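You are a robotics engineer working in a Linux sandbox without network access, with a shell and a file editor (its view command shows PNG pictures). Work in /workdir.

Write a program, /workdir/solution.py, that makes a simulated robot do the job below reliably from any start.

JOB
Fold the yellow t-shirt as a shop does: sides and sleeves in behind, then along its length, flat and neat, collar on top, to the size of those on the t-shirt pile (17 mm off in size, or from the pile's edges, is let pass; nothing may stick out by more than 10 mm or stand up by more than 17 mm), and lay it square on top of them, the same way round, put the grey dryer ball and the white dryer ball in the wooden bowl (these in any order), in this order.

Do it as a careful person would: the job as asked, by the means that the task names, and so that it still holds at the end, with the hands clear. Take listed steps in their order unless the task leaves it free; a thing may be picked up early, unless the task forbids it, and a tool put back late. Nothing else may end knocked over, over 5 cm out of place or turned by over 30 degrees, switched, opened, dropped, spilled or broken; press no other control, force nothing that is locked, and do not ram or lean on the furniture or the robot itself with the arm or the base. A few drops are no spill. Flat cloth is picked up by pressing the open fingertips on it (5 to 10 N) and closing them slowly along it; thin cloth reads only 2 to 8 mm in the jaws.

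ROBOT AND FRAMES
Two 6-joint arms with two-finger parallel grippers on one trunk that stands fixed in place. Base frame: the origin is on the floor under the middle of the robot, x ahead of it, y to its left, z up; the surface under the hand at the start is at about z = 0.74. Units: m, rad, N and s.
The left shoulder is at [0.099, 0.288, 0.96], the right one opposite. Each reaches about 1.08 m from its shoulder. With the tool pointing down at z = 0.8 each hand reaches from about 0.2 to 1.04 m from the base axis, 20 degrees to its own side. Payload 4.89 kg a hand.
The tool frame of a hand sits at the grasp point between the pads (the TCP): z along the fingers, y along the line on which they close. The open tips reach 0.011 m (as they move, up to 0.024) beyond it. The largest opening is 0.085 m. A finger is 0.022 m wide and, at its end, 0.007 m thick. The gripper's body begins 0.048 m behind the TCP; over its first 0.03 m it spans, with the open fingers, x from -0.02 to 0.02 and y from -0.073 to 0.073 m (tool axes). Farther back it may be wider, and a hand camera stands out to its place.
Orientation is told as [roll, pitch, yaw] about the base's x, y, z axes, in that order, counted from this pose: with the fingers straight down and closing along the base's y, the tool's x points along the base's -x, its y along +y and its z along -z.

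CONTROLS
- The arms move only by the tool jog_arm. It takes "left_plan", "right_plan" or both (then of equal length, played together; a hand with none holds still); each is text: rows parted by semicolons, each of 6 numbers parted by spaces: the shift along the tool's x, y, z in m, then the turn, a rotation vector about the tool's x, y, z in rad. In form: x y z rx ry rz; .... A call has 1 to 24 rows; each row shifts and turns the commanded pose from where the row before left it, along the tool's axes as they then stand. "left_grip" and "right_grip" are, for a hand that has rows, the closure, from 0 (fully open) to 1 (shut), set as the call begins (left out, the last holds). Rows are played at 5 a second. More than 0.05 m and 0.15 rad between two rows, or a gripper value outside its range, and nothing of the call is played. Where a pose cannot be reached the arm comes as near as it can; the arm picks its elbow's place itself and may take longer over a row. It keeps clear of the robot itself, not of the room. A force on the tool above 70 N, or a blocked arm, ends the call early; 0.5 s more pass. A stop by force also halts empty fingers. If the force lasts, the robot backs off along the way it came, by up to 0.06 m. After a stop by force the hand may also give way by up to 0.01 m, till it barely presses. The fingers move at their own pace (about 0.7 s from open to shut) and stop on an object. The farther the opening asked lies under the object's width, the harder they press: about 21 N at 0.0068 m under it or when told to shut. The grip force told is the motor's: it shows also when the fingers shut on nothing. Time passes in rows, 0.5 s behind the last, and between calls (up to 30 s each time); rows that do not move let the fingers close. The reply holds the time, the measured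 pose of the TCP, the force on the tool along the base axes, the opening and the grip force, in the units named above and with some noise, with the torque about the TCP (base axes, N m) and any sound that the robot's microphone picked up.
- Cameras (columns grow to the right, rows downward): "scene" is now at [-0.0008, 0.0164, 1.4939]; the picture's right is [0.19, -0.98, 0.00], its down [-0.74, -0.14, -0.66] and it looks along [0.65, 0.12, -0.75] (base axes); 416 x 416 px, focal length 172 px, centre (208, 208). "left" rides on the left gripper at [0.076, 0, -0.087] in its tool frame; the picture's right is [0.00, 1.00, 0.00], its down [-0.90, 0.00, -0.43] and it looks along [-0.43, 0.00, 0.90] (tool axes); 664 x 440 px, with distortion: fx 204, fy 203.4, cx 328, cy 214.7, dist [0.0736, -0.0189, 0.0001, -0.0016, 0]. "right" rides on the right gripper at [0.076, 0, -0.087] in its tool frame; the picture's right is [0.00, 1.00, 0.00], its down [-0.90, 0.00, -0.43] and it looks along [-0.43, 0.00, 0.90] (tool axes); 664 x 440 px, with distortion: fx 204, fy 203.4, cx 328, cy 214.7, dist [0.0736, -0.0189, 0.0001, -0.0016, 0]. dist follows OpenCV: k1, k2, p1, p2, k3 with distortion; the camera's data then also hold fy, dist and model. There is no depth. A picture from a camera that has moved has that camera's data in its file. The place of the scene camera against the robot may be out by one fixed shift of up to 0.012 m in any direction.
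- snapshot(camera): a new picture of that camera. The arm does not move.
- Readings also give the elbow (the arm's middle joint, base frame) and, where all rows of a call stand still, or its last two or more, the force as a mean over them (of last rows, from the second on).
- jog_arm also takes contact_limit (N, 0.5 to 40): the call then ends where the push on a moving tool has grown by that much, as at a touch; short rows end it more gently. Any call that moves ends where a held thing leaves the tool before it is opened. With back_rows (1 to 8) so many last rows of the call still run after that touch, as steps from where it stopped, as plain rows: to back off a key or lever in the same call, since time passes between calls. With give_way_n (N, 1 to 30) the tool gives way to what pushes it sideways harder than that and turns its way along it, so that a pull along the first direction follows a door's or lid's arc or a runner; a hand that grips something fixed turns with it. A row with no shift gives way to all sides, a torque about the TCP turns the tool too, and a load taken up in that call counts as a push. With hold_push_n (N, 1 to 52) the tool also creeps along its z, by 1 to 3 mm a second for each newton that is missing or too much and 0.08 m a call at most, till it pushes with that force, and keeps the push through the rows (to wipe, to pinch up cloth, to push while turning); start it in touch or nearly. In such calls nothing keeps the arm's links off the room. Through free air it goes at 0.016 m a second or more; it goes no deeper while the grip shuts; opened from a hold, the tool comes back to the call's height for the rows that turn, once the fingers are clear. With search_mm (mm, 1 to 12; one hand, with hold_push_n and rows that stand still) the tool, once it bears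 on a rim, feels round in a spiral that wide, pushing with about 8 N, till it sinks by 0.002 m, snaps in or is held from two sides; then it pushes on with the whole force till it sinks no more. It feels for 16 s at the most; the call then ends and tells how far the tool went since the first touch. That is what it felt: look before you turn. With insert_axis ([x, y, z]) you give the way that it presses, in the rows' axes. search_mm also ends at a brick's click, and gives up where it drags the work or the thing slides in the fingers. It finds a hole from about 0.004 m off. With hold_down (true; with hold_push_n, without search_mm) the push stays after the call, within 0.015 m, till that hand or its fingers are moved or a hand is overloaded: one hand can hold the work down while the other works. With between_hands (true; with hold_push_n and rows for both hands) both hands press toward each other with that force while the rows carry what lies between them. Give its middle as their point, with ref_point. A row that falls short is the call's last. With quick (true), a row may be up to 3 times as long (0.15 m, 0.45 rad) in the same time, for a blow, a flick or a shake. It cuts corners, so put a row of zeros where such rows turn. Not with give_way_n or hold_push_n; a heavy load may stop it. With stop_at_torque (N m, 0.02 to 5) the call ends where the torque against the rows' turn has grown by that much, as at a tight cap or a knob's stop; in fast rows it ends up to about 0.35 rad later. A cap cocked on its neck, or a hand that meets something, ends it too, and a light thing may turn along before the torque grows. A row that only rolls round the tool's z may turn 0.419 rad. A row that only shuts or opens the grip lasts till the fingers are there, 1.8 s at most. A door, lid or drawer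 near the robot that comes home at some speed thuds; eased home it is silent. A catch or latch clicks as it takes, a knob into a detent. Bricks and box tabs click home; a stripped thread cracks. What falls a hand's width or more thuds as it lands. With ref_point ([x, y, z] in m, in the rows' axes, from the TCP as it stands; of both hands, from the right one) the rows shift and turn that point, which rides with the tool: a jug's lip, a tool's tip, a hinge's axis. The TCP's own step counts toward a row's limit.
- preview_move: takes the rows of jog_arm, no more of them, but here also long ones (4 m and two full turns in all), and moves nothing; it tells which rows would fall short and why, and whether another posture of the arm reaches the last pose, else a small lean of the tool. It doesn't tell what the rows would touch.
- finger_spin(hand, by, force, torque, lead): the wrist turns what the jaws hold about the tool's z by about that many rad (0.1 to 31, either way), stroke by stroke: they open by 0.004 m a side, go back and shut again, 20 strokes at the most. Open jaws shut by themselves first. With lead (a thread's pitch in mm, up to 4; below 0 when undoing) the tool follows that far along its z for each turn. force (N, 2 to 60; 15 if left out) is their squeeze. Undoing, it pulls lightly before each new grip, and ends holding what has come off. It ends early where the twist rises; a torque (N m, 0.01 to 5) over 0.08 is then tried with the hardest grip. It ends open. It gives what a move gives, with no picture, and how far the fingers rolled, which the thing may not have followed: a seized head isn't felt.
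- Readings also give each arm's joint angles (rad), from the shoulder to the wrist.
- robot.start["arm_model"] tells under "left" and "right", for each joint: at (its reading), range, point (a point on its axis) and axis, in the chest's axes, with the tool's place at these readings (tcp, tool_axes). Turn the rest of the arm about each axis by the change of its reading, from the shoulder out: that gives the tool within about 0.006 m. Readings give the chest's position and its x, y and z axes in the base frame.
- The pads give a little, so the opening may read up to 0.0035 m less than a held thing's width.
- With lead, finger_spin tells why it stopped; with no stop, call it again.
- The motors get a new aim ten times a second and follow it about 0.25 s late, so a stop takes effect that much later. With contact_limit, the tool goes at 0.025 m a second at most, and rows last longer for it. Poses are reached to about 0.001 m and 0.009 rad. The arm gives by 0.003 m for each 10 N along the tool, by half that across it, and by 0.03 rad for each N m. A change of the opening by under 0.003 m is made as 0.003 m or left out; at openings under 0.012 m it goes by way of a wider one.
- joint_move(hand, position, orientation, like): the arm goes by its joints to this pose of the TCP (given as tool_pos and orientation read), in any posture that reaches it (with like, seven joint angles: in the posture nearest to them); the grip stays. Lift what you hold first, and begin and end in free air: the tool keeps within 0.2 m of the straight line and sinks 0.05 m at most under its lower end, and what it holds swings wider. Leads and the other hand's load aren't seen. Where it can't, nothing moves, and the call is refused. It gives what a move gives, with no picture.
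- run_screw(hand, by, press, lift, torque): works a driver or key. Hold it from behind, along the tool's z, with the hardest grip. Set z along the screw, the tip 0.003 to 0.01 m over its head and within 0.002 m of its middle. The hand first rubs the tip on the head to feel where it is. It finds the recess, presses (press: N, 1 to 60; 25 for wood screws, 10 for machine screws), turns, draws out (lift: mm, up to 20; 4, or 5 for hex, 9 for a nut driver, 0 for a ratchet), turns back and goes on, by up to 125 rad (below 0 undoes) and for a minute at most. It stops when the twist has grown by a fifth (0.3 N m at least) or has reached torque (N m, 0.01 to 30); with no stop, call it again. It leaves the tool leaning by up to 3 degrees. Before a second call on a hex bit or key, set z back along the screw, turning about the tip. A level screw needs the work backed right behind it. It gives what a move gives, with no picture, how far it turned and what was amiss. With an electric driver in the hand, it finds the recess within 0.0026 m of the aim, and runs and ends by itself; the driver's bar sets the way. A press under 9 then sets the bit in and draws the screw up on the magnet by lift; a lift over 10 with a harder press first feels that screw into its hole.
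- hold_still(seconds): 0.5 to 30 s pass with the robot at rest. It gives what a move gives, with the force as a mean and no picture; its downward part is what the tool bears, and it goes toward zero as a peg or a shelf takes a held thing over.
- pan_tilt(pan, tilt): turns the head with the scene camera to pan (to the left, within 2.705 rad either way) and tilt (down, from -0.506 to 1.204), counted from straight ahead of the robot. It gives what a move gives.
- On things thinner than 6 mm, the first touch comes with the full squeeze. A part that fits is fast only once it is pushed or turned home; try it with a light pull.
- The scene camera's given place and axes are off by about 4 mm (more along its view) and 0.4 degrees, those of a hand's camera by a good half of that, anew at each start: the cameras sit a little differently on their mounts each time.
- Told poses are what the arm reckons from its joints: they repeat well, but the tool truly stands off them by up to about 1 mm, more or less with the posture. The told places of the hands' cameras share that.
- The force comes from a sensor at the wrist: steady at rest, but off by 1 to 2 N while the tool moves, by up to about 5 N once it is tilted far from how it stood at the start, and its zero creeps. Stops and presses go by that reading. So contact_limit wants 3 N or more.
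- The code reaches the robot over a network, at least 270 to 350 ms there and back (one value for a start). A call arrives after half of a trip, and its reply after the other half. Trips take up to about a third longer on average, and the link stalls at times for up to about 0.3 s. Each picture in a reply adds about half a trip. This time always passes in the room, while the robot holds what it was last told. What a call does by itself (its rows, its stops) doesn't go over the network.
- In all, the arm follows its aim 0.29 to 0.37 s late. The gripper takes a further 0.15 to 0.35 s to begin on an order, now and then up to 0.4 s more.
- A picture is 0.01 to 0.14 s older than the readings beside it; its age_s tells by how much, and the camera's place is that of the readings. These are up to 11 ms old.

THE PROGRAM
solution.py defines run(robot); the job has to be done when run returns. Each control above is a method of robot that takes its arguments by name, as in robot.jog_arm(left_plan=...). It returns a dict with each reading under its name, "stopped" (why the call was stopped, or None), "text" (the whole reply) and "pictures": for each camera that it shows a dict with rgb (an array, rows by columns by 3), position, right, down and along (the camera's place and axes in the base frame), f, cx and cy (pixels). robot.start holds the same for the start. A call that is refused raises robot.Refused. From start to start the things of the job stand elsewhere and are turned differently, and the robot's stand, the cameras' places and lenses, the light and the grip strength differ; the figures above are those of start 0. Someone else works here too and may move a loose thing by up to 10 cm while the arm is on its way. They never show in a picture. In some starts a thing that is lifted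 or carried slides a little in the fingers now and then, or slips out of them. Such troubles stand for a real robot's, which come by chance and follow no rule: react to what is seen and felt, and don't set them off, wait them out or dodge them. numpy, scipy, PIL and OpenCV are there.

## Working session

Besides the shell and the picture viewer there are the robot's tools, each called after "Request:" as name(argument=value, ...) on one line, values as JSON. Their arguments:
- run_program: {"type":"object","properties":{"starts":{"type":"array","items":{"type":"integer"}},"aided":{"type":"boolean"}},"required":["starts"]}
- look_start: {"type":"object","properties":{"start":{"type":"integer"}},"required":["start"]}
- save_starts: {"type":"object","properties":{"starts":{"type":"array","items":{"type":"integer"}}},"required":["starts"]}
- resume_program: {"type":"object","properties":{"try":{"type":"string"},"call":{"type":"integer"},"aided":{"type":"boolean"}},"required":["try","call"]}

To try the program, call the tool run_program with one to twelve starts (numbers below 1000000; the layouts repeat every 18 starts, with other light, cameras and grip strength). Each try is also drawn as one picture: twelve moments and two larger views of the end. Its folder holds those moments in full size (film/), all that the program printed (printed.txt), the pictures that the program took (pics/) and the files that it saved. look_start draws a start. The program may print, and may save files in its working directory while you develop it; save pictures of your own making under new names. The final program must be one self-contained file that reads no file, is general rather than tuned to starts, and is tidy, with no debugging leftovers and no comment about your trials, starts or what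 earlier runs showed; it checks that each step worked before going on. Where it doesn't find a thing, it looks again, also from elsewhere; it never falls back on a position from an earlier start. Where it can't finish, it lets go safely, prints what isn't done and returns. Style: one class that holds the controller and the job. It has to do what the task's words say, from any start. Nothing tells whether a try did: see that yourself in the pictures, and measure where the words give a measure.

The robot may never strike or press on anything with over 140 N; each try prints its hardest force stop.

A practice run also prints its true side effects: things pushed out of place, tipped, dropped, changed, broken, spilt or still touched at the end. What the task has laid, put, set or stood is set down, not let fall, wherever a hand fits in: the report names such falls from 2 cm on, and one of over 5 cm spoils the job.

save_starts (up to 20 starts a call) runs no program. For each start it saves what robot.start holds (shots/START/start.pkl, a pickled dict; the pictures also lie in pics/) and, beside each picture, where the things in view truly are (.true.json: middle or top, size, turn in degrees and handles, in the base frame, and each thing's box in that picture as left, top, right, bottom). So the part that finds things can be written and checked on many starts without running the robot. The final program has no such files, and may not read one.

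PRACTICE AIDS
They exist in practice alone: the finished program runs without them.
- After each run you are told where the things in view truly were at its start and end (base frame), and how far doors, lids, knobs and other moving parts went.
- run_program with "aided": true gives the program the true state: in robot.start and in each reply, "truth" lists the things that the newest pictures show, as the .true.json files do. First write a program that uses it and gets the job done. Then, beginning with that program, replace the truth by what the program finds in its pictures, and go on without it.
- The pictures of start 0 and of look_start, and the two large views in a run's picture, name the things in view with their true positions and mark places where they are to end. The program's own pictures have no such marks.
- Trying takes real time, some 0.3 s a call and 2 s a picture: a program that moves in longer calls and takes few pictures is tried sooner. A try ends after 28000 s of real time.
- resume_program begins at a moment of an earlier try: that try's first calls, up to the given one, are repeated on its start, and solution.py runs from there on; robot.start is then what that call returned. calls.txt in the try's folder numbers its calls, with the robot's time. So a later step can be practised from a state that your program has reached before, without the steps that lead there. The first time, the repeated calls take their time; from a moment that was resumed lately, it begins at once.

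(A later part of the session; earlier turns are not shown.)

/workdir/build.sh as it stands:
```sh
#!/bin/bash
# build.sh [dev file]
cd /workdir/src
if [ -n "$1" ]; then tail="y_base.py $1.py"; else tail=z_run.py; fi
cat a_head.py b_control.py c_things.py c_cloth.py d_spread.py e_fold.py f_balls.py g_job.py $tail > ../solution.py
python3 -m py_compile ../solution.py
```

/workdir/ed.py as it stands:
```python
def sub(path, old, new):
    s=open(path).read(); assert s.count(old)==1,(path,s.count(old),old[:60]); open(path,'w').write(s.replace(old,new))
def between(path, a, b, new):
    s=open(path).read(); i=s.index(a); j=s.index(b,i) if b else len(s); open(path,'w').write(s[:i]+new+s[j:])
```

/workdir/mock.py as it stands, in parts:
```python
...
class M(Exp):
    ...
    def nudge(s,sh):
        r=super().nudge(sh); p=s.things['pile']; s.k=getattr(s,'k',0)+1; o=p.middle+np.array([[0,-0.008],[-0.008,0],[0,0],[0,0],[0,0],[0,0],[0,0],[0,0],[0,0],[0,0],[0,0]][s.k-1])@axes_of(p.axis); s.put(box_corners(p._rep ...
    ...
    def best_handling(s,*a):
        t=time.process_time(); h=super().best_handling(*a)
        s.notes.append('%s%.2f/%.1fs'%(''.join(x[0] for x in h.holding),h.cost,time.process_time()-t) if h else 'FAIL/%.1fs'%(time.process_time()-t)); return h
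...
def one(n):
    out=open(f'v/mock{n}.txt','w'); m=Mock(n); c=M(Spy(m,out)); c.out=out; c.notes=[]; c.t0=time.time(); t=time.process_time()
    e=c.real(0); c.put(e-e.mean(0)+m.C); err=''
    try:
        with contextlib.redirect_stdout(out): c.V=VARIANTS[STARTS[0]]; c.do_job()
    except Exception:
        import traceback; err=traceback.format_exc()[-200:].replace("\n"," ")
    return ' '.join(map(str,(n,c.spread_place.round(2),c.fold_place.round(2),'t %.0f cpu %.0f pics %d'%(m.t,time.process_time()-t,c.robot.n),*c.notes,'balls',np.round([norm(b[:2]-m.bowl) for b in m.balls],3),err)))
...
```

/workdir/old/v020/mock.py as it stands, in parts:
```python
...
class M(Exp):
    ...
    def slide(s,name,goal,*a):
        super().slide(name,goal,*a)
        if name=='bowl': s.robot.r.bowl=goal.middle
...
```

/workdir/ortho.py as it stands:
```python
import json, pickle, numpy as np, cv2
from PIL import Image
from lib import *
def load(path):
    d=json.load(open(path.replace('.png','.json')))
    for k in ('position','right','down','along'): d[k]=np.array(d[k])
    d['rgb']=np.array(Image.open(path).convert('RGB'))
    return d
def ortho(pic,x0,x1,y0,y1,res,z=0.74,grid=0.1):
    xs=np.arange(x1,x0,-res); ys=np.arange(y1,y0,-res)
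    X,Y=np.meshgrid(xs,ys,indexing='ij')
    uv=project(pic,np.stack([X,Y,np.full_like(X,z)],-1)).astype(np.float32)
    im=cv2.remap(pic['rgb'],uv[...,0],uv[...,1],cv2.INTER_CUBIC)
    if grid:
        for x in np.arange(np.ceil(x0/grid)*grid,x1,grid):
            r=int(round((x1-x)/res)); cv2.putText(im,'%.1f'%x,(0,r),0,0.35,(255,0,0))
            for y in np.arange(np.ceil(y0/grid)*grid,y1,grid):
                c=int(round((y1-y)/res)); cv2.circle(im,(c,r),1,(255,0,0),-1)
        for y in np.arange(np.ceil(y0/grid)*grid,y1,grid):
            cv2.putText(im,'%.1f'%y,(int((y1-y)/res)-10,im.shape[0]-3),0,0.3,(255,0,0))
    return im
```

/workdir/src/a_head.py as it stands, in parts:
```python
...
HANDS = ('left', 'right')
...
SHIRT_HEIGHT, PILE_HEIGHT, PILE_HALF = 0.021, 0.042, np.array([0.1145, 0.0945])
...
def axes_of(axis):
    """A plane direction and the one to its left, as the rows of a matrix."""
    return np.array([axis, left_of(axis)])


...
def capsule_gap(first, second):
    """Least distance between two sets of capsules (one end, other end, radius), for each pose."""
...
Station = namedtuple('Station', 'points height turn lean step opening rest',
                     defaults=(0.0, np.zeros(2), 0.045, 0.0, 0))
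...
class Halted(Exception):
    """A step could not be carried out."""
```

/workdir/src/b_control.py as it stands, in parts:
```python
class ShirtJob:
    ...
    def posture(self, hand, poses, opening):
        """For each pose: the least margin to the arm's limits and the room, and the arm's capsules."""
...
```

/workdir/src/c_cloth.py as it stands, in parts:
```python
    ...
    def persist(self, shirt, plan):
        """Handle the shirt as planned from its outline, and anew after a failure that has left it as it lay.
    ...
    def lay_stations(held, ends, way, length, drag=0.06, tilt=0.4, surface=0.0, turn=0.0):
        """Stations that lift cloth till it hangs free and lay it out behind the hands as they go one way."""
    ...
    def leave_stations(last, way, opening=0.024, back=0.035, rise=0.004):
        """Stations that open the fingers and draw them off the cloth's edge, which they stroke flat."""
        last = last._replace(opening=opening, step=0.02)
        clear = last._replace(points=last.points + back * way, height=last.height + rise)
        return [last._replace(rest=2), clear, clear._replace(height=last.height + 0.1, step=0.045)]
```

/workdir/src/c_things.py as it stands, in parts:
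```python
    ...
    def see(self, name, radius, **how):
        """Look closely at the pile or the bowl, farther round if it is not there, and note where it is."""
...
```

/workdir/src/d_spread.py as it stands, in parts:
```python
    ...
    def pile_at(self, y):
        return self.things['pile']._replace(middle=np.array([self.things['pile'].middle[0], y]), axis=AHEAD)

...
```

```bash
cd /workdir; cat mock.py; cat src/f_balls.py; tail -30 v/mock6.txt; tail -30 v/mock17.txt
```

```text
import sys, pickle, json, glob, time, numpy as np, cv2
exec(open('solution.py').read()); exec(open('src/x_layouts.py').read())
from ortho import load
from lib import rays
from lastpics import hand_pics
LAY={v[0]:(np.array(k)/1000,)+v[1:] for k,v in LAYOUTS.items()}
FIX={5:(0.667,-0.133,11),13:(0.605,-0.811,2)}
Y=(215,200,70)
class Mock:
    class Refused(Exception): pass
    def __init__(s,n):
        s.start=pickle.load(open(f'shots/{n%18}/start.pkl','rb')); s.t=0
        s.C,s.front,s.yc,bowl,pile,balls=LAY[n%18]; pile=FIX.get(n%18,pile)
        s.bowl=np.array(bowl); s.pile=np.array(pile[:2]); s.pa=heading(np.radians(pile[2])); s.balls=[np.r_[b,0.765] for b in balls]
        s.pose={h:(np.array(s.start[h+'_tool_pos']),Rotation.from_euler('xyz',s.start[h+'_orientation']).as_matrix()@TOOL_DOWN) for h in HANDS}
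        s.w=dict.fromkeys(HANDS,0.085); s.poly=None; s.held={}; s.z=0.745; s.rays={}
    def jog_arm(s,**k):
        n=0; stopped=None
        for h in HANDS:
            if h+'_plan' in k:
                rows=np.array([[float(v) for v in r.split()] for r in k[h+'_plan'].split(';')]); assert n in (0,len(rows)) and len(rows)<=24; n=len(rows)
                f=3 if k.get('quick') else 1
                assert norm(rows[:,:3]).max()<=0.05*f and norm(rows[:,3:]).max()<=0.15*f,(norm(rows[:,:3]).max(),norm(rows[:,3:]).max())
                p,R=s.pose[h]
                if h+'_grip' in k:
                    s.w[h]=max(0.004,0.085*(1-k[h+'_grip'])); s.held.pop(h,None)
                    for i,b in enumerate(s.balls):
                        if norm(b-p)<0.025 and s.w[h]<0.05: s.held[h]=i; s.w[h]=0.048
                for r in rows: p=p+R@r[:3]; R=R@Rotation.from_rotvec(r[3:]).as_matrix()
                s.pose[h]=p,R
                if h in s.held: s.balls[s.held[h]]=p+0.007*R[:,2]
        s.t+=0.2*n+0.9; out=dict(stopped=stopped,text='',time_s=round(s.t,1))
        for h in HANDS:
            p,R=s.pose[h]; low=p[2]-np.abs(R[2])@ShirtJob.fingertip(s.w[h])
            out.update({h+'_tool_pos':p.tolist(),h+'_orientation':Rotation.from_matrix(R@TOOL_DOWN).as_euler('xyz').tolist(),h+'_wrist_force':[0,0,round(max(0,(0.7425-low)/0.0003),1)],h+'_grip_width':round(s.w[h],4)})
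        return out
    def snapshot(s,camera):
        pic=dict(s.start['pictures'][camera]); R0=Rotation.from_euler('xyz',s.start[camera+'_orientation']).as_matrix()@TOOL_DOWN; p,R=s.pose[camera]
        if camera not in s.rays:
            v,u=np.mgrid[:440,:664]; s.rays[camera]=unit(rays({**pic,**{a:np.array(pic[a]) for a in ('right','down','along')}},np.c_[u.ravel(),v.ravel()]))
        o=pic['position']=p+R@R0.T@(np.array(pic['position'])-s.start[camera+'_tool_pos'])
        for a in ('right','down','along'): pic[a]=R@R0.T@np.array(pic[a])
        d=s.rays[camera]@(R@R0.T).T
        at=lambda z:(o+d*((z-o[2])/np.minimum(d[:,2:],-1e-3)))[:,:2]
        im=np.zeros((440*664,3),np.uint8); im[:]=(150,130,110); q=at(0.74)
        im[(q[:,0]>s.front)&(q[:,0]<s.front+0.76)&(np.abs(q[:,1]-s.yc)<0.75)]=(120,135,150)
        q=(at(0.776)-s.pile)@np.array([s.pa,left_of(s.pa)]).T
        im[(np.abs(q[:,1])<0.0945)&(q[:,0]>-0.1145)&(q[:,0]<0.1145-0.01*(np.abs(q[:,1])<0.04))]=(60,80,160)
        im[norm(at(0.782)-s.bowl)<0.071]=(170,115,65)
        for i,b in enumerate(s.balls): im[norm(np.cross(d,b-o))<0.025]=((140,138,140),(215,212,212))[i]
        im=im.reshape(440,664,3)
        for poly,col in s.poly:
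            cv2.fillPoly(im,[np.int32(project(pic,np.c_[poly,np.full(len(poly),s.z)])*8)],col,cv2.LINE_AA,3)
        pic['rgb']=im; s.t+=0.6; s.last=camera
        return dict(pictures={camera:pic})
class M(Exp):
    def real(s,k,run='010',start=55):
        pic=load(hand_pics(f'runs/{run}_start{start}')[k]); th,s.things=s.things,{}; e=s.shirt_in(pic,np.array([0.45,0.15])).edge; s.things=th; return e
    def put(s,e,red=None): s.robot.r.poly=[(e,Y)]+([(red+0.025*heading(np.arange(12)*np.pi/6),(220,60,60))] if red is not None else [])
    def drag_out(s,sh,*a):
        r=super().drag_out(sh,*a); e=s.real(1,start=30); e=e[e[:,1]<0.44]; e=e-e[e[:,1].argmax()]; s.put(e@[heading(0.12),left_of(heading(0.12))]+r[1][0]); return r
    def lay_by_ends(s,sh):
        r=super().lay_by_ends(sh); s.put(s.real(2)-[0.62,0.03]+s.spread_place+[0.31,0]); return r
    def lay_by_sleeves(s,sh,side):
        r=super().lay_by_sleeves(sh,side); s.put(s.real(3)-[0.62,0.03]+s.spread_place+[0.33,0]); return r
    def lay_by_hem(s,sh,t):
        r=super().lay_by_hem(sh,t); e=s.real(4); s.put(e-[0.735,0.06]+s.fold_place+[0.452,0]); return r
    def fold_side(s,sh,line_in,out,*a):
        r=super().fold_side(sh,line_in,out,*a); line=line_in(sh); P=s.robot.r.poly; e=P[0][0]; P[0]=(e-np.maximum((e-line[0])@out,0)[:,None]*out,Y); return r
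    def handle(s,h,*a):
        r=super().handle(h,*a); f=getattr(s,'after',None); s.after=None
        if f and r: f()
        return r
    def fold_across(s,strip,box):
        def f():
            way=-box.axis; e=s.robot.r.poly[0][0]; mid=((e@way).max()+(e@way).min())/2; e=e+np.maximum(mid-e@way,0)[:,None]*way; s.put(e,(e.max(0)+e.min(0))/2-0.045*way)
        s.after=f; return super().fold_across(strip,box)
    def follow(s,st,*a,**k):
        r=super().follow(st,*a,**k); s.notes.append('F' if r is not None else 'NOFOLLOW'); return r
    def nudge(s,sh):
        r=super().nudge(sh); p=s.things['pile']; s.k=getattr(s,'k',0)+1; o=p.middle+np.array([[0,-0.008],[-0.008,0],[0,0],[0,0],[0,0],[0,0],[0,0],[0,0],[0,0],[0,0],[0,0]][s.k-1])@axes_of(p.axis); s.put(box_corners(p._replace(middle=o,half=PACKET/2)),o-0.045*p.axis); return r
    def stroke(s,name,goal):
        super().stroke(name,goal); m=s.robot.r; s.notes.append('<%s %.2f>'%(name,goal.middle[1]))
        if name=='bowl': m.bowl=goal.middle
        else:
            if m.z>0.76: m.poly=[(p+goal.middle-m.pile,c) for p,c in m.poly]
            m.pile=goal.middle; m.pa=heading(angle_of(goal.axis)+0.11*(m.z<0.76))
    def lay_on_pile(s,*a):
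        super().lay_on_pile(*a); p=s.things['pile']; s.put(box_corners(p._replace(half=PACKET/2))+0.008*left_of(p.axis),p.middle-0.045*p.axis+0.008*left_of(p.axis)); s.robot.r.z=0.797
    def best_handling(s,*a):
        t=time.process_time(); h=super().best_handling(*a)
        s.notes.append('%s%.2f/%.1fs'%(''.join(x[0] for x in h.holding),h.cost,time.process_time()-t) if h else 'FAIL/%.1fs'%(time.process_time()-t)); return h
    def height_over_pile(s,*a): return 0*super().height_over_pile(*a)+0.035
def one(n):
    out=open(f'v/mock{n}.txt','w'); m=Mock(n); c=M(Spy(m,out)); c.out=out; c.notes=[]; c.t0=time.time(); t=time.process_time()
    e=c.real(0); c.put(e-e.mean(0)+m.C); err=''
    try:
        with contextlib.redirect_stdout(out): c.V=VARIANTS[STARTS[0]]; c.do_job()
    except Exception:
        import traceback; err=traceback.format_exc()[-200:].replace("\n"," ")
    return ' '.join(map(str,(n,c.spread_place.round(2),c.fold_place.round(2),'t %.0f cpu %.0f pics %d'%(m.t,time.process_time()-t,c.robot.n),*c.notes,'balls',np.round([norm(b[:2]-m.bowl) for b in m.balls],3),err)))
if __name__=='__main__':
    from multiprocessing import Pool
    for r in Pool(2).imap(one,eval(sys.argv[-1])): print(r,flush=True)

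    # ---- The balls ----

    def ball_poses(self, hand, place, height, opening, across=None):
        """Poses that have a ball at this place and height between the fingertips, best first.

        The fingers close along the given line, or else where they keep farthest from other things.
        """
        yaws = np.arange(-6, 7) * np.pi / 6 if across is None else wrapped(angle_of(across) + np.array([0.5, -0.5]) * np.pi)
        turns, tcp, axes = self.turned_poses(yaws, opening)
        poses = np.c_[np.r_[place, self.table + height] - BALL_DEPTH * axes[:, :, 2] - tcp, turns[:, 3:]]
        fingers = place + 0.05 * np.stack([axes[:, :2, 1], -axes[:, :2, 1]])
        room = np.min([distance_to(thing, fingers).min(0) for thing in self.things.values()], 0)
        cost = norm(poses[:, 4:]) + 2 * np.abs(axes[:, 2, 1]) - 20 * np.minimum(room, 0.03) + 0.05 * np.abs(poses[:, 3] - self.aim[hand][3])
        good = (self.posture(hand, poses, opening)[0] > 0.004) & (self.posture(hand, poses + RAISE, opening)[0] > 0.004)
        good &= norm(poses[:, 4:]) < 0.6
        return poses[good][np.argsort(cost[good])]

    def reaches(self, hand, name):
        """Whether a hand can handle a ball at the place of a thing."""
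        thing = self.things.pop(name)
        poses = self.ball_poses(hand, thing.middle, BALL_RADIUS + BOWL_FLOOR, JAW)
        self.things[name] = thing
        return (norm(poses[:, 4:]) < 0.45).sum() > 10

    def free_spot(self, near, hands, avoid=()):
        """The nearest free place for a ball that these hands reach."""
        spots = level_grid(self.bounds[0] + 0.12, self.bounds[1] - [0.22, 0.2], 0.02, 0)[..., :2].reshape(-1, 2)
        spots = spots[np.min([distance_to(thing, spots) for thing in (*self.things.values(), *avoid)], 0) > 0.07]
        for hand in hands:
            poses = np.c_[spots, np.tile([self.table + 0.12, 0, 0, 0], (len(spots), 1))]
            spots = spots[self.posture(hand, poses, JAW)[0] > (-0.01 if len(hands) == 1 else 0.01)]
        if not len(spots):
            raise Halted('there is no free place for a ball')
        return spots[norm(spots - near).argmin()]

    def pick_ball(self, name, hand):
        """Look at a ball from over it till it is found under the hand, then grip and lift it."""
        ball = self.things.pop(name)
        try:
            for _ in range(4):
                if not any(self.reach(hand, pose + RAISE, JAW) for pose in self.ball_poses(hand, ball.middle, BALL_RADIUS, JAW)[:8]):
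                    raise Halted('a ball is out of reach')
                seen = [seen for seen in self.balls_in(self.picture(hand), ball.middle, 0.13)
                        if all(distance_to(thing, seen.middle) > 0 for thing in self.things.values())]
                if not seen:
                    raise Halted('a ball is not where it was')
                before, ball = ball, min(seen, key=lambda seen: norm(seen.middle - ball.middle))
                if norm(ball.middle - before.middle) < 0.015:
                    break
            self.shift([hand], np.r_[ball.middle - before.middle, -0.6 * RAISE[2]], 0.04, JAW)
            self.shift([hand], [0, 0, -0.4 * RAISE[2]], 0.02, JAW, contact_limit=8)
            self.set_opening(hand, BALL_GRIP)
            self.shift([hand], RAISE[:3], 0.03, BALL_GRIP)
            if not self.holds_ball(hand):
                raise Halted('the fingers missed the ball')
        except Halted:
            self.things[name] = ball
            raise

    def holds_ball(self, hand):
        return self.opening[hand] == BALL_GRIP and self.reply[hand + '_grip_width'] > BALL_GRIP + 0.003

    def set_opening(self, hand, opening):
        """Open or close the fingers, with the TCP staying where it is."""
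        drops = [self.finger_drop(self.frame[hand][1], width) for width in (opening, self.opening[hand])]
        self.shift([hand], [0, 0, drops[1] - drops[0]], 0.03, opening, rest=3)

    def set_ball_down(self, hand, place, floor, across=None):
        """Lower the ball in a hand till it touches down, let go of it and lift the hand."""
        poses = self.ball_poses(hand, place, floor + BALL_RADIUS, BALL_GRIP, across)
        down = next((pose for pose in poses[:8] if self.reach(hand, pose + RAISE, BALL_GRIP)), None)
        if down is None or not self.holds_ball(hand):
            raise Halted('the ball could not be carried to its place')
        self.shift([hand], -0.5 * RAISE[:3], 0.04, BALL_GRIP)
        try:
            self.shift([hand], -0.54 * RAISE[:3], 0.01, BALL_GRIP, contact_limit=4)
        except Halted as touch:
            self.note('touch', round(self.aim[hand][2] - down[2], 4), touch)
        if self.aim[hand][2] < down[2] + 0.02:
            self.set_opening(hand, BALL_LOOSE)
        self.shift([hand], RAISE[:3], 0.03, self.opening[hand])
        if self.opening[hand] != BALL_LOOSE:
            raise Halted('something is in the way of the ball')

    def move_ball(self, name, hands, avoid=()):
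        """Move a ball with the first of these hands to a free place that they all reach."""
        ball = self.things[name]
        spot = self.free_spot(ball.middle, hands, avoid)
        self.pick_ball(name, hands[0])
        self.set_ball_down(hands[0], spot, 0.0)
        self.things[name] = ball._replace(middle=spot)

    def put_ball_in_bowl(self, name, hand):
        """Set a ball down in the bowl, at one side of it, opposite a ball that is there."""
        self.pick_ball(name, hand)
        picture = self.see('bowl', 0.085, hands=[hand], opening=BALL_GRIP)
        bowl = self.things.pop('bowl')
        try:
            inside = self.balls_in(picture, bowl.middle, 0.045, True)
            side = unit(bowl.middle - (inside[0].middle if inside else self.arms[hand].base[:2]))
            place = inside[0].middle + 0.052 * side if inside else bowl.middle + 0.024 * side
            offset = np.clip((place - bowl.middle) @ side, 0.018, 0.04)
            self.note('bowl', bowl.middle, 'inside', [b.middle for b in inside], 'offset', offset)
            self.set_ball_down(hand, bowl.middle + offset * side, BOWL_FLOOR, left_of(side))
        finally:
            self.things['bowl'] = bowl

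    def hands_for(self, name):
        """The hands that reach a ball, the nearer one first."""
        hands = [hand for hand in HANDS if self.reaches(hand, name)]
        if not hands:
            raise Halted('a ball is out of reach')
        return sorted(hands, key=lambda hand: norm(self.things[name].middle - self.arms[hand].base[:2]))

    def bring_ball(self, name):
        """Put a ball in the bowl, by way of the table if no one hand reaches both."""
        hand = max(self.hands_for(name), key=lambda hand: self.reaches(hand, 'bowl'))
        if not self.reaches(hand, 'bowl'):
            other = HANDS[hand == 'left']
            self.move_ball(name, [hand, other])
            hand = other
        self.put_ball_in_bowl(name, hand)
  PIC#31 right
[7] t 289.1 n2 o0.085  |r [0.628, -0.435, 0.805, 0.0, 0.0, 0.0] F0 w0.085
[7] t 290.6 n3 o0.085  |r [0.628, -0.435, 0.761, 0.0, 0.0, 0.0] F0 w0.085
[7] t 292.3 n4 o0.040  |r [0.628, -0.435, 0.75, 0.0, 0.0, 0.0] F0 w0.048
[7] t 294.0 n4 o0.040  |r [0.628, -0.435, 0.86, 0.0, 0.0, 0.0] F0 w0.048
[7] t 296.3 n7 o0.040  |l [0.6, 0.65, 0.99, 0.0, 0.0, 0.0] F0 w0.04 |r [0.631, 0.27, 0.904, -0.393, -0.0, -0.12] F0 w0.048
  PIC#32 right
bowl [0.592035 0.304235] inside [] offset 0.023999999999999987
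[7] t 298.8 n5 o0.040  |l [0.6, 0.65, 0.99, 0.0, 0.0, 0.0] F0 w0.04 |r [0.607, 0.325, 0.864, 0.937, -0.06, -0.104] F0 w0.048
[7] t 300.1 n2 o0.040  |r [0.607, 0.325, 0.809, 0.937, -0.06, -0.104] F0 w0.048
[7] t 302.2 n6 o0.040  |r [0.607, 0.325, 0.75, 0.937, -0.06, -0.104] F0 w0.048
[7] t 303.9 n4 o0.060  |r [0.607, 0.325, 0.753, 0.937, -0.06, -0.104] F0 w0.06
[7] t 305.6 n4 o0.060  |r [0.607, 0.325, 0.863, 0.937, -0.06, -0.104] F0 w0.06
[7] t 308.3 n9 o0.085  |l [0.55, 0.15, 0.99, 0.0, 0.0, 0.0] F0 w0.085 |r [0.55, -0.593, 0.871, 1.047, 0.0, 0.0] F0 w0.085
  PIC#33 right
[7] t 310.2 n2 o0.085  |r [0.549, -0.596, 0.805, 1.047, 0.0, 0.0] F0 w0.085
[7] t 311.7 n3 o0.085  |r [0.549, -0.596, 0.761, 1.047, 0.0, 0.0] F0 w0.085
[7] t 313.4 n4 o0.040  |r [0.549, -0.596, 0.75, 1.047, 0.0, 0.0] F0 w0.048
[7] t 315.1 n4 o0.040  |r [0.549, -0.596, 0.86, 1.047, 0.0, 0.0] F0 w0.048
[7] t 317.8 n9 o0.040  |l [0.533, 0.65, 0.99, 0.0, 0.0, 0.0] F0 w0.04 |r [0.533, 0.319, 0.902, 2.749, -0.12, 0.0] F0 w0.048
  PIC#34 right
bowl [0.591635 0.303835] inside [array([0.606135, 0.323835])] offset 0.027296761345929153
[8] t 320.7 n7 o0.040  |l [0.576, 0.65, 0.99, 0.0, 0.0, 0.0] F0 w0.04 |r [0.576, 0.282, 0.866, 0.943, 0.0, 0.0] F0 w0.048
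[8] t 322.0 n2 o0.040  |r [0.576, 0.282, 0.811, 0.943, 0.0, 0.0] F0 w0.048
[8] t 324.1 n6 o0.040  |r [0.576, 0.282, 0.751, 0.943, 0.0, 0.0] F0 w0.048
[8] t 325.8 n4 o0.060  |r [0.576, 0.282, 0.755, 0.943, 0.0, 0.0] F0 w0.06
[8] t 327.5 n4 o0.060  |r [0.576, 0.282, 0.865, 0.943, 0.0, 0.0] F0 w0.06
[8] t 329.6 n6 o0.085  |l [0.652, 0.304, 0.872, 0.0, 0.12, 0.0] F0 w0.085 |r [0.6, -0.196, 0.99, 0.0, 0.0, 0.0] F0 w0.085
  PIC#35 left
[8] t 331.9 n4 o0.085  |l [0.45, 0.294, 1.04, 0.0, 0.0, 0.0] F0 w0.085 |r [0.45, -0.294, 1.04, 0.0, 0.0, 0.0] F0 w0.085
[17] t 596.4 n5 o0.040  |l [0.6, 0.335, 0.99, 0.0, 0.0, 0.0] F0 w0.04 |r [0.72, -0.165, 0.86, -0.524, 0.0, 0.0] F0 w0.048
[17] t 597.7 n2 o0.040  |r [0.72, -0.165, 0.805, -0.524, 0.0, 0.0] F0 w0.048
[17] t 599.8 n6 o0.040  |r [0.72, -0.165, 0.745, -0.524, 0.0, 0.0] F0 w0.048
[17] t 601.5 n4 o0.060  |r [0.72, -0.165, 0.749, -0.524, 0.0, 0.0] F0 w0.06
[17] t 603.2 n4 o0.060  |r [0.72, -0.165, 0.859, -0.524, 0.0, 0.0] F0 w0.06
[17] t 605.3 n6 o0.085  |l [0.72, -0.165, 0.871, -1.047, 0.0, 0.0] F0 w0.085 |r [0.6, -0.645, 0.99, 0.0, 0.0, 0.0] F0 w0.085
  PIC#55 left
[17] t 607.2 n2 o0.085  |l [0.719, -0.164, 0.805, -1.047, 0.0, 0.0] F0 w0.085
[17] t 608.7 n3 o0.085  |l [0.719, -0.164, 0.761, -1.047, 0.0, 0.0] F0 w0.085
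[17] t 610.4 n4 o0.040  |l [0.719, -0.164, 0.75, -1.047, 0.0, 0.0] F0 w0.048
[17] t 612.1 n4 o0.040  |l [0.719, -0.164, 0.86, -1.047, 0.0, 0.0] F0 w0.048
[17] t 614.2 n6 o0.040  |l [0.959, 0.378, 0.903, -1.178, -0.104, -0.06] F0 w0.048 |r [0.6, -0.15, 0.99, 0.0, 0.0, 0.0] F0 w0.04
  PIC#56 left
bowl [0.9604781  0.42656381] inside [] offset 0.02399999999999998
[17] t 616.7 n5 o0.040  |l [0.987, 0.427, 0.865, 0.007, -0.12, 0.0] F0 w0.048 |r [0.6, -0.15, 0.99, 0.0, 0.0, 0.0] F0 w0.04
[17] t 618.0 n2 o0.040  |l [0.987, 0.427, 0.81, 0.007, -0.12, 0.0] F0 w0.048
[17] t 620.1 n6 o0.040  |l [0.987, 0.427, 0.75, 0.007, -0.12, 0.0] F0 w0.048
[17] t 621.8 n4 o0.060  |l [0.987, 0.427, 0.754, 0.007, -0.12, 0.0] F0 w0.06
[17] t 623.5 n4 o0.060  |l [0.987, 0.427, 0.864, 0.007, -0.12, 0.0] F0 w0.06
[17] t 625.6 n6 o0.085  |l [0.6, 0.159, 0.99, 0.0, 0.0, 0.0] F0 w0.085 |r [0.923, -0.341, 0.871, 0.0, 0.0, 0.0] F0 w0.085
  PIC#57 right
[17] t 627.5 n2 o0.085  |r [0.923, -0.341, 0.805, 0.0, 0.0, 0.0] F0 w0.085
[17] t 629.0 n3 o0.085  |r [0.923, -0.341, 0.761, 0.0, 0.0, 0.0] F0 w0.085
[17] t 630.7 n4 o0.040  |r [0.923, -0.341, 0.75, 0.0, 0.0, 0.0] F0 w0.048
[17] t 632.4 n4 o0.040  |r [0.923, -0.341, 0.86, 0.0, 0.0, 0.0] F0 w0.048
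[17] t 634.1 n4 o0.040  |l [0.6, 0.355, 0.99, 0.0, 0.0, 0.0] F0 w0.04 |r [0.74, -0.145, 0.86, 0.0, 0.0, 0.0] F0 w0.048
[17] t 635.4 n2 o0.040  |r [0.74, -0.145, 0.805, 0.0, 0.0, 0.0] F0 w0.048
[17] t 637.5 n6 o0.040  |r [0.74, -0.145, 0.745, 0.0, 0.0, 0.0] F0 w0.048
[17] t 639.2 n4 o0.060  |r [0.74, -0.145, 0.749, 0.0, 0.0, 0.0] F0 w0.06
[17] t 640.9 n4 o0.060  |r [0.74, -0.145, 0.859, 0.0, 0.0, 0.0] F0 w0.06
```

```bash
cd /workdir; export OMP_NUM_THREADS=1 OPENBLAS_NUM_THREADS=1; cat ed.py; python3 - <<'E'
from ed import *
sub('mock.py',"e=s.robot.r.poly[0][0]; mid=","e=s.robot.r.poly[0][0]-np.clip(box.middle[0]+box.half[0]-0.82,0.02,0.18)*way; mid=")
E
python3 mock.py "[6,17]"; grep -n -v '^\[' v/mock6.txt | sed -n 1,90p; diff <(cat old/v025/e_fold.py) src/e_fold.py | grep -n -A12 -B2 plan_transfer | head -80
```

```text
def sub(path, old, new):
    s=open(path).read(); assert s.count(old)==1,(path,s.count(old),old[:60]); open(path,'w').write(s.replace(old,new))
def between(path, a, b, new):
    s=open(path).read(); i=s.index(a); j=s.index(b,i) if b else len(s); open(path,'w').write(s[:i]+new+s[j:])
6 [ 0.3  -0.05] [0.28 0.01] t 332 cpu 8 pics 36 l0.01/0.1s lr0.03/0.1s rl0.03/0.4s rl-3.57/0.3s rl0.07/0.2s lr0.05/0.1s rl0.05/0.1s FAIL/0.2s FAIL/0.2s FAIL/0.2s F <pile -0.28> lr0.20/0.2s F NOFOLLOW F NOFOLLOW F F F <pile -0.37> balls [0.028 0.024] 
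17 [0.57 0.01] [0.55 0.04] t 294 cpu 7 pics 30 l0.39/0.1s lr0.94/0.2s rl0.95/0.3s rl1.20/0.9s lr0.50/0.1s rl1.82/0.1s rl0.05/0.1s lr0.64/0.2s F F F F F balls [0.027 0.024] 
2:  PIC#0 left
3:  PIC#1 right
5:  PIC#2 left
7:  PIC#3 right
8:SURVEY [[0.19, -0.715], [0.95, 0.775]] {'bowl': [0.592, 0.304], 'pile': [0.358, -0.367], 'first ball': [0.677, -0.347], 'second ball': [0.597, -0.302]}
10:  PIC#4 right
21:  PIC#5 right
32:  PIC#6 left
33:SEEN
34:fit 0.33 hem 0.00 neck 0.00 sleeves [0.99 0.  ] area 0.036 print 0 along 17
35:plan (['left'], np.float64(0.01))
36:drag 0.011833707832679863
44:  PIC#7 right
46:  PIC#8 right
47:SEEN
48:fit 0.33 hem 0.00 neck 0.29 sleeves [0.64 0.38] area 0.057 print 0 along -14
49:plan (['left', 'right'], np.float64(0.03))
50:ends 0.02629472469597877
57:  PIC#9 right
58:SEEN
59:fit 0.64 hem 0.00 neck 0.09 sleeves [0.37 0.98] area 0.099 print 0 along 143
60:plan (['right', 'left'], np.float64(0.03))
61:sleeves 0.03141592653589793
69:  PIC#10 right
70:SEEN
71:fit 0.89 hem 1.00 neck 0.00 sleeves [0.76 0.41] area 0.104 print 0 along -8
72:plan (['right', 'left'], np.float64(-3.57))
73:hem -3.568584073464102
81:  PIC#11 right
82:SEEN
83:fit 1.23 hem 1.00 neck 1.00 sleeves [0.23 1.  ] area 0.145 print 0 along 179
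84:plan (['right', 'left'], np.float64(0.07))
91:  PIC#12 right
92:SEEN
93:first moved [0.0005 0.0008]
94:CHECK 0.0014 / 0.0150 ok
95:plan (['left', 'right'], np.float64(0.05))
102:  PIC#13 right
103:SEEN
104:box [0.4434 0.1705] widths [0.1707 0.1703] stray 0.0012
105:CHECK 0.0055 / 0.0150 ok
106:end at 0.4293 inset 0.0185
107:end at 0.4333 inset 0.0185
108:plan (['right', 'left'], np.float64(0.05))
115:  PIC#14 right
116:SEEN
117:box [0.2229 0.1701] widths [0.1708 0.1694] stray 0.0007
118:print to end 0.1564 aside 0.0002
119:CHECK 0.0007 / 0.0120 ok
121:  PIC#15 right
122:end at 0.2225 inset 0.0345
123:end at 0.2214 inset 0.0334
124:plan None
125:end at 0.2225 inset 0.0345
126:end at 0.2214 inset 0.0334
127:plan None
128:end at 0.2225 inset 0.0345
129:end at 0.2214 inset 0.0334
130:plan None
132:  PIC#16 right
143:  PIC#17 right
150:  PIC#18 right
151:end at 0.2225 inset 0.0345
152:end at 0.2214 inset 0.0334
153:plan (['left', 'right'], np.float64(0.2))
161:  PIC#19 right
162:SEEN
163:beyond far,left / near,right [[0.0011, 0.0089], [0.0013, -0.0063]] size [0.0024 0.0027] pile [ 0.3581 -0.2801] 6.3
164:offs [ 0.0001  0.0075 -0.0075  0.0074 -0.0074]
170:NUDGE off 0.0075 half 0.0921 [-0.1  1. ] -0.08
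172:  PIC#20 right
173:SEEN
174:beyond far,left / near,right [[0.0013, -0.0065], [0.0012, 0.0097]] size [0.0025 0.0032] pile [ 0.3581 -0.2801] 6.3
175:offs [-0.0001 -0.0086  0.0086 -0.0086  0.0086]
181:NUDGE off 0.0086 half 0.0927 [ 0.1 -1. ] 0.05
183:  PIC#21 right
184:SEEN
185:beyond far,left / near,right [[-0.0066, 0.0019], [0.0092, 0.0014]] size [0.0027 0.0033] pile [ 0.3581 -0.2801] 6.3
186:offs [ 0.0079  0.0005 -0.0005  0.0006 -0.0006]
187:box [0.2252 0.1852] widths [0.1858 0.1846] stray 0.0011
189:  PIC#22 right
190:PAIRED
191:HEIGHT 0.035
203:  PIC#23 right
204:SEEN
205:beyond far,left / near,right [[0.0011, 0.0021], [0.0011, 0.0006]] size [0.0022 0.0027] pile [ 0.3581 -0.2801] 6.3
206:offs [-0.      0.0007 -0.0007  0.0011 -0.0011]
207:box [0.225  0.1846] widths [0.1854 0.1838] stray 0.0011
209:  PIC#24 right
210:PAIRED
67->         """Lay the packet on the pile. A pile that only one hand can reach is slid nearer first, as little as will do."""
68-151,154c143,148
69:<         if not self.persist(packet, lambda seen: self.plan_transfer(seen, box)):
70-<             self.slide('pile', self.pile_at(box.middle[1] - 2 * PILE_HALF[1] - 0.045))
71:<             if not self.persist(packet, lambda seen: self.plan_transfer(seen, box)):
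72-<                 raise Halted('the pile is out of reach')
73----
74->         for y in (-np.inf, -0.44, -0.36, -0.28):
75->             if y > self.things['pile'].middle[1] + 0.03:
76->                 self.slide('pile', self.pile_at(min(y, box.middle[1] - 2 * PILE_HALF[1] - 0.045)))
77:>             if self.persist(packet, lambda seen: self.plan_transfer(seen, box)):
78->                 return
79->         raise Halted('the pile is out of reach')
80-158,170c152,167
81-<         pile, parts = self.things['pile'], []
82-<         for own_out, own_place in (((0, 1), (-0.06, 0)), ((0, -1), (-0.06, 0)), ((0, 1), (0.05, 0)), ((0, -1), (0.05, 0)), ((-1, 0), (0, 0))):
83-<             out, place = np.array([own_out, own_place]) @ axes_of(pile.axis) + [[0, 0], pile.middle]
84-<             outward, beside = axes_of(out) @ (shirt.edge - place).T
85-<             outward = outward[np.abs(beside) < 0.05]
86-<             parts.append(((outward.max() + outward.min()) / 2, np.ptp(outward) / 2, out, place))
87-<         off, half, out, place = max(parts, key=lambda part: part[0])
88-<         self.note('NUDGE off %.4f half %.4f' % (off, half), out.round(1), ((place - pile.middle) @ pile.axis).round(2))
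89-<         low = self.V['low']
```

```bash
cd /workdir; export OMP_NUM_THREADS=1 OPENBLAS_NUM_THREADS=1; cat > dbg5.py <<'E'
import sys
src=open('mock.py').read().split("if __name__")[0]
exec(src)
class M2(M):
    dbg=False
    def plan_transfer(s,*a):
        s.dbg=True; r=super().plan_transfer(*a); s.dbg=False; print('->',r and r.cost,file=sys.stderr); 
        if r is None: raise SystemExit
        return r
    def settle(s,w,*a,**k):
        r=super().settle(w,*a,**k)
        if s.dbg and r[0] is None: print('settle fail',{h:p.round(3).tolist() for h,p in w.items()},file=sys.stderr)
        return r
    def is_clear(s,rows,leg,start):
        r=super().is_clear(rows,leg,start)
        if s.dbg and not r:
            print('unclear',{h:p.round(3).tolist() for h,p in leg.goals.items()},file=sys.stderr)
            caps=[]
            for h in HANDS:
                if h in rows:
                    P=np.vstack([start[h],rows[h]]); m,c=s.posture(h,P,leg.opening); caps.append(c); print('   ',h,m.round(3),P[[0,-1]].round(2).tolist(),file=sys.stderr)
            if len(caps)==2: print('   gap',capsule_gap(*caps).round(3),file=sys.stderr)
        return r
M=M2
one(int(sys.argv[-1]))
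E
python3 dbg5.py 6
```

```text
settle fail {'left': [0.171, -0.313, 0.997, -1.5, 0.066, 0.205], 'right': [0.181, -0.447, 0.997, -1.5, 0.094, -0.194]}
settle fail {'left': [0.171, -0.313, 0.997, -1.5, 0.073, 0.105], 'right': [0.181, -0.447, 0.997, 1.642, 0.087, -0.094]}
settle fail {'left': [0.171, -0.313, 0.997, 1.642, 0.051, 0.405], 'right': [0.181, -0.447, 0.997, -1.5, 0.115, -0.493]}
settle fail {'left': [0.171, -0.313, 0.997, 1.642, 0.066, 0.205], 'right': [0.181, -0.447, 0.997, 1.642, 0.094, -0.194]}
settle fail {'right': [0.676, 0.073, 0.74, -1.586, 0.081, 0.099], 'left': [0.674, -0.056, 0.74, -1.586, 0.079, -0.101]}
settle fail {'right': [0.676, 0.073, 0.74, -1.586, 0.081, 0.099], 'left': [0.674, -0.056, 0.74, 1.556, 0.079, -0.101]}
settle fail {'right': [0.676, 0.073, 0.74, 1.556, 0.081, 0.099], 'left': [0.674, -0.056, 0.74, -1.586, 0.079, -0.101]}
settle fail {'right': [0.676, 0.073, 0.74, 1.556, 0.081, 0.099], 'left': [0.674, -0.056, 0.74, 1.556, 0.079, -0.101]}
-> None
```

```bash
cd /workdir; export OMP_NUM_THREADS=1 OPENBLAS_NUM_THREADS=1; python3 - <<'E'
from ed import *
between('src/e_fold.py',"        stations = self.lay_stations(held, pile.middle + own","    def nudge(self",'''
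        def options():
            for rank, drag in enumerate((0.04, 0.025, 0.01)):
                stations = self.lay_stations(held, pile.middle + own @ axes_of(pile.axis), pile.axis, 0.2, drag, -0.3, PILE_HEIGHT)
                stations[:2] = Station(held - 0.02 * box.axis, 0.05), Station(held - 0.12 * box.axis, 0.2)
                stations[2] = stations[2]._replace(points=(stations[1].points + stations[3].points) / 2)
                stations[5] = stations[5]._replace(height=PILE_HEIGHT + 0.012)
                stations = [station._replace(step=step) for station, step in zip(stations, (0.03, 0.04, 0.04, 0.04, 0.03, 0.02))]
                yield 10 * rank, pinches, stations + self.leave_stations(stations[-1], pile.axis, 0.04, 0.07)

        return self.best_handling(options(), gather)

    def lay_on_pile(self, packet, box):
        """Lay the packet on the pile. A pile that only one hand can reach is slid nearer first, as little as will do."""
        self.see('pile', 0.17)
        nearer = [y for y in (-0.44, -0.36, -0.28) if y > self.things['pile'].middle[1] + 0.03]
        while not self.persist(packet, lambda seen: self.plan_transfer(seen, box)):
            if not nearer:
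                raise Halted('the pile is out of reach')
            self.slide('pile', self.pile_at(min(nearer.pop(0), box.middle[1] - 2 * PILE_HALF[1] - 0.045)))

''')
E
./build.sh y_exp; python3 mock.py "range(18)"; cat redo.py; ls runs | tail -14
```

```text
0 [0.33 0.02] [0.31 0.06] t 309 cpu 7 pics 32 l0.01/0.1s lr0.03/0.2s rl0.03/0.8s rl-3.55/0.3s rl0.15/0.2s lr0.02/0.2s rl0.05/0.1s lr0.02/0.2s F F F F F balls [0.028 0.024] 
1 [0.3 0. ] [0.28 0.  ] t 285 cpu 8 pics 30 l0.01/0.1s lr0.03/0.1s rl0.03/1.0s rl-3.57/0.3s rl0.06/0.2s lr0.06/0.1s rl0.05/0.1s lr1.25/0.3s F F NOFOLLOW F F balls [0.027 0.024] 
2 [0.47 0.  ] [0.45 0.  ] t 312 cpu 6 pics 32 l0.14/0.1s lr0.03/0.1s rl0.03/0.3s rl-2.32/0.3s lr0.17/0.1s rl0.32/0.2s rl0.05/0.1s lr0.25/0.2s F F F F F balls [0.028 0.023] 
3 [ 0.3  -0.06] [ 0.28 -0.01] t 268 cpu 6 pics 29 l0.01/0.1s lr0.03/0.1s rl0.03/0.4s rl-3.57/0.3s rl0.05/0.2s lr0.07/0.1s rl0.05/0.1s lr0.84/0.2s F F NOFOLLOW F F balls [0.027 0.024] 
4 [0.43 0.  ] [0.41 0.  ] t 294 cpu 6 pics 31 l0.06/0.1s lr0.03/0.1s rl0.03/0.3s rl-3.01/0.3s lr0.10/0.1s rl0.19/0.2s rl0.05/0.1s lr0.37/0.2s F F F F F balls [0.028 0.024] 
5 [0.51 0.01] [0.49 0.02] t 377 cpu 7 pics 39 F <pile -0.35> l0.16/0.1s lr0.10/0.2s rl0.11/0.3s rl-1.43/0.3s lr0.18/0.1s rl0.53/0.2s rl0.05/0.1s lr0.17/0.2s F F F F F F <pile -0.13> balls [0.028 0.024] 
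6 [ 0.3  -0.05] [0.28 0.01] t 285 cpu 6 pics 30 l0.01/0.1s lr0.03/0.1s rl0.03/0.4s rl-3.57/0.3s rl0.07/0.2s lr0.05/0.1s rl0.05/0.1s lr10.75/0.4s F F NOFOLLOW F F balls [0.028 0.024] 
7 [ 0.3  -0.16] [ 0.28 -0.08] t 324 cpu 8 pics 38 F <bowl 0.19> l0.23/0.2s lr0.03/0.1s rl0.02/0.5s rl-3.57/0.3s rl0.02/0.1s lr0.18/0.1s rl0.02/0.1s FAIL/0.4s F <pile -0.44> lr0.36/0.3s F F F F F F <bowl 0.04> F <pile -0.77> balls [0.027 0.025] 
8 [0.39 0.  ] [0.31 0.07] t 277 cpu 6 pics 30 l0.01/0.1s lr0.03/0.1s rl0.02/0.3s rl-3.55/0.3s lr0.16/0.1s lr0.02/0.2s rl0.05/0.1s lr0.02/0.2s F F F F F balls [0.027 0.024] 
9 [ 0.48 -0.04] [0.46 0.  ] t 311 cpu 6 pics 31 l0.15/0.1s lr0.05/0.2s rl0.05/0.3s rl-2.15/0.3s lr0.17/0.1s rl0.29/0.2s rl0.05/0.1s lr0.81/0.2s F F F F F balls [0.027 0.024] 
10 [0.43 0.  ] [0.41 0.  ] t 293 cpu 6 pics 31 l0.06/0.1s lr0.03/0.1s rl0.03/0.3s rl-3.01/0.2s lr0.10/0.1s rl0.19/0.2s rl0.05/0.1s lr0.49/0.2s F F F F F balls [0.029 0.023] 
11 [0.43 0.  ] [0.41 0.  ] t 311 cpu 6 pics 32 l0.06/0.1s lr0.03/0.1s rl0.03/0.3s rl-3.01/0.2s lr0.10/0.1s rl0.19/0.2s rl0.05/0.1s lr0.05/0.1s F F F F F balls [0.027 0.024] 
12 [0.32 0.  ] [0.3 0. ] t 310 cpu 7 pics 32 l0.01/0.1s lr0.03/0.1s rl0.03/0.7s rl-3.57/0.3s rl0.06/0.2s lr0.06/0.1s rl0.05/0.1s lr0.03/0.1s F F F F F balls [0.028 0.024] 
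13 [ 0.48 -0.16] [ 0.46 -0.08] t 334 cpu 7 pics 38 F <bowl 0.19> r0.43/0.2s lr0.15/0.2s rl0.14/0.8s rl-2.12/0.2s rl0.38/0.1s rl0.85/0.1s rl0.02/0.1s FAIL/0.3s F <pile -0.44> lr0.27/0.2s F F F F F F <bowl 0.02> F <pile -0.81> balls [0.028 0.024] 
14 [0.47 0.  ] [0.45 0.  ] t 312 cpu 6 pics 32 l0.13/0.2s lr0.03/0.1s rl0.03/0.3s rl-2.32/0.2s lr0.17/0.1s rl0.32/0.2s rl0.05/0.1s lr0.64/0.2s F F F F F balls [0.028 0.024] 
15 [0.35 0.  ] [0.3  0.06] t 310 cpu 6 pics 32 l0.01/0.1s lr0.03/0.1s rl0.03/0.4s rl-3.57/0.3s rl0.16/0.2s lr0.02/0.2s rl0.05/0.1s lr0.02/0.1s F F F F F balls [0.028 0.023] 
16 [0.41 0.  ] [0.36 0.06] t 310 cpu 6 pics 32 l0.02/0.1s lr0.03/0.1s rl0.03/0.3s rl-3.39/0.3s lr0.15/0.1s lr0.02/0.1s rl0.05/0.1s lr0.02/0.1s F F F F F balls [0.028 0.024] 
17 [0.57 0.01] [0.55 0.04] t 294 cpu 6 pics 30 l0.39/0.1s lr0.94/0.2s rl0.95/0.3s rl1.20/0.8s lr0.50/0.1s rl1.82/0.1s rl0.05/0.1s lr0.64/0.2s F F F F F balls [0.027 0.024] 
from seen import *
# redo.py RUN starts res cols half first(n skipped): all spreading pictures
run=sys.argv[1]; ims=[];Ls=[]; res=float(sys.argv[3]); cols=int(sys.argv[4]); half=float(sys.argv[5]); skip=int(sys.argv[6])
for s in eval(sys.argv[2]):
    d=f'runs/{run}_start{s}'; H=hand_pics(d); L=open(d+'/log.txt').read().split('\n'); row=[]
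    for i,l in enumerate(L):
        m=re.findall(r'PIC#(\d+)',l)
        if m: last=int(m[0])
        if l.startswith('fit'):
            nxt=[x.split()[0] for x in L[i+1:i+8] if x.split()[:1] and x.split()[0] in('hem','sleeves','ends','drag') and 'None' not in x]
            row.append((last,'%d %s %s'%(s,l.split()[1],nxt[:1])))
    row=row[skip:skip+cols]
    for k,t in row: ims.append(crop(H[k],half,res)); Ls.append(t)
    for _ in range(cols-len(row)): ims.append(np.zeros((10,10,3),np.uint8)); Ls.append('')
mont(ims,'v/a.png',cols=cols,labels=Ls)
024_start85
024_start97
025_start1
025_start10
025_start13
025_start17
025_start2
025_start25
025_start3
025_start35
025_start4
025_start5
025_start7
025_start9
```

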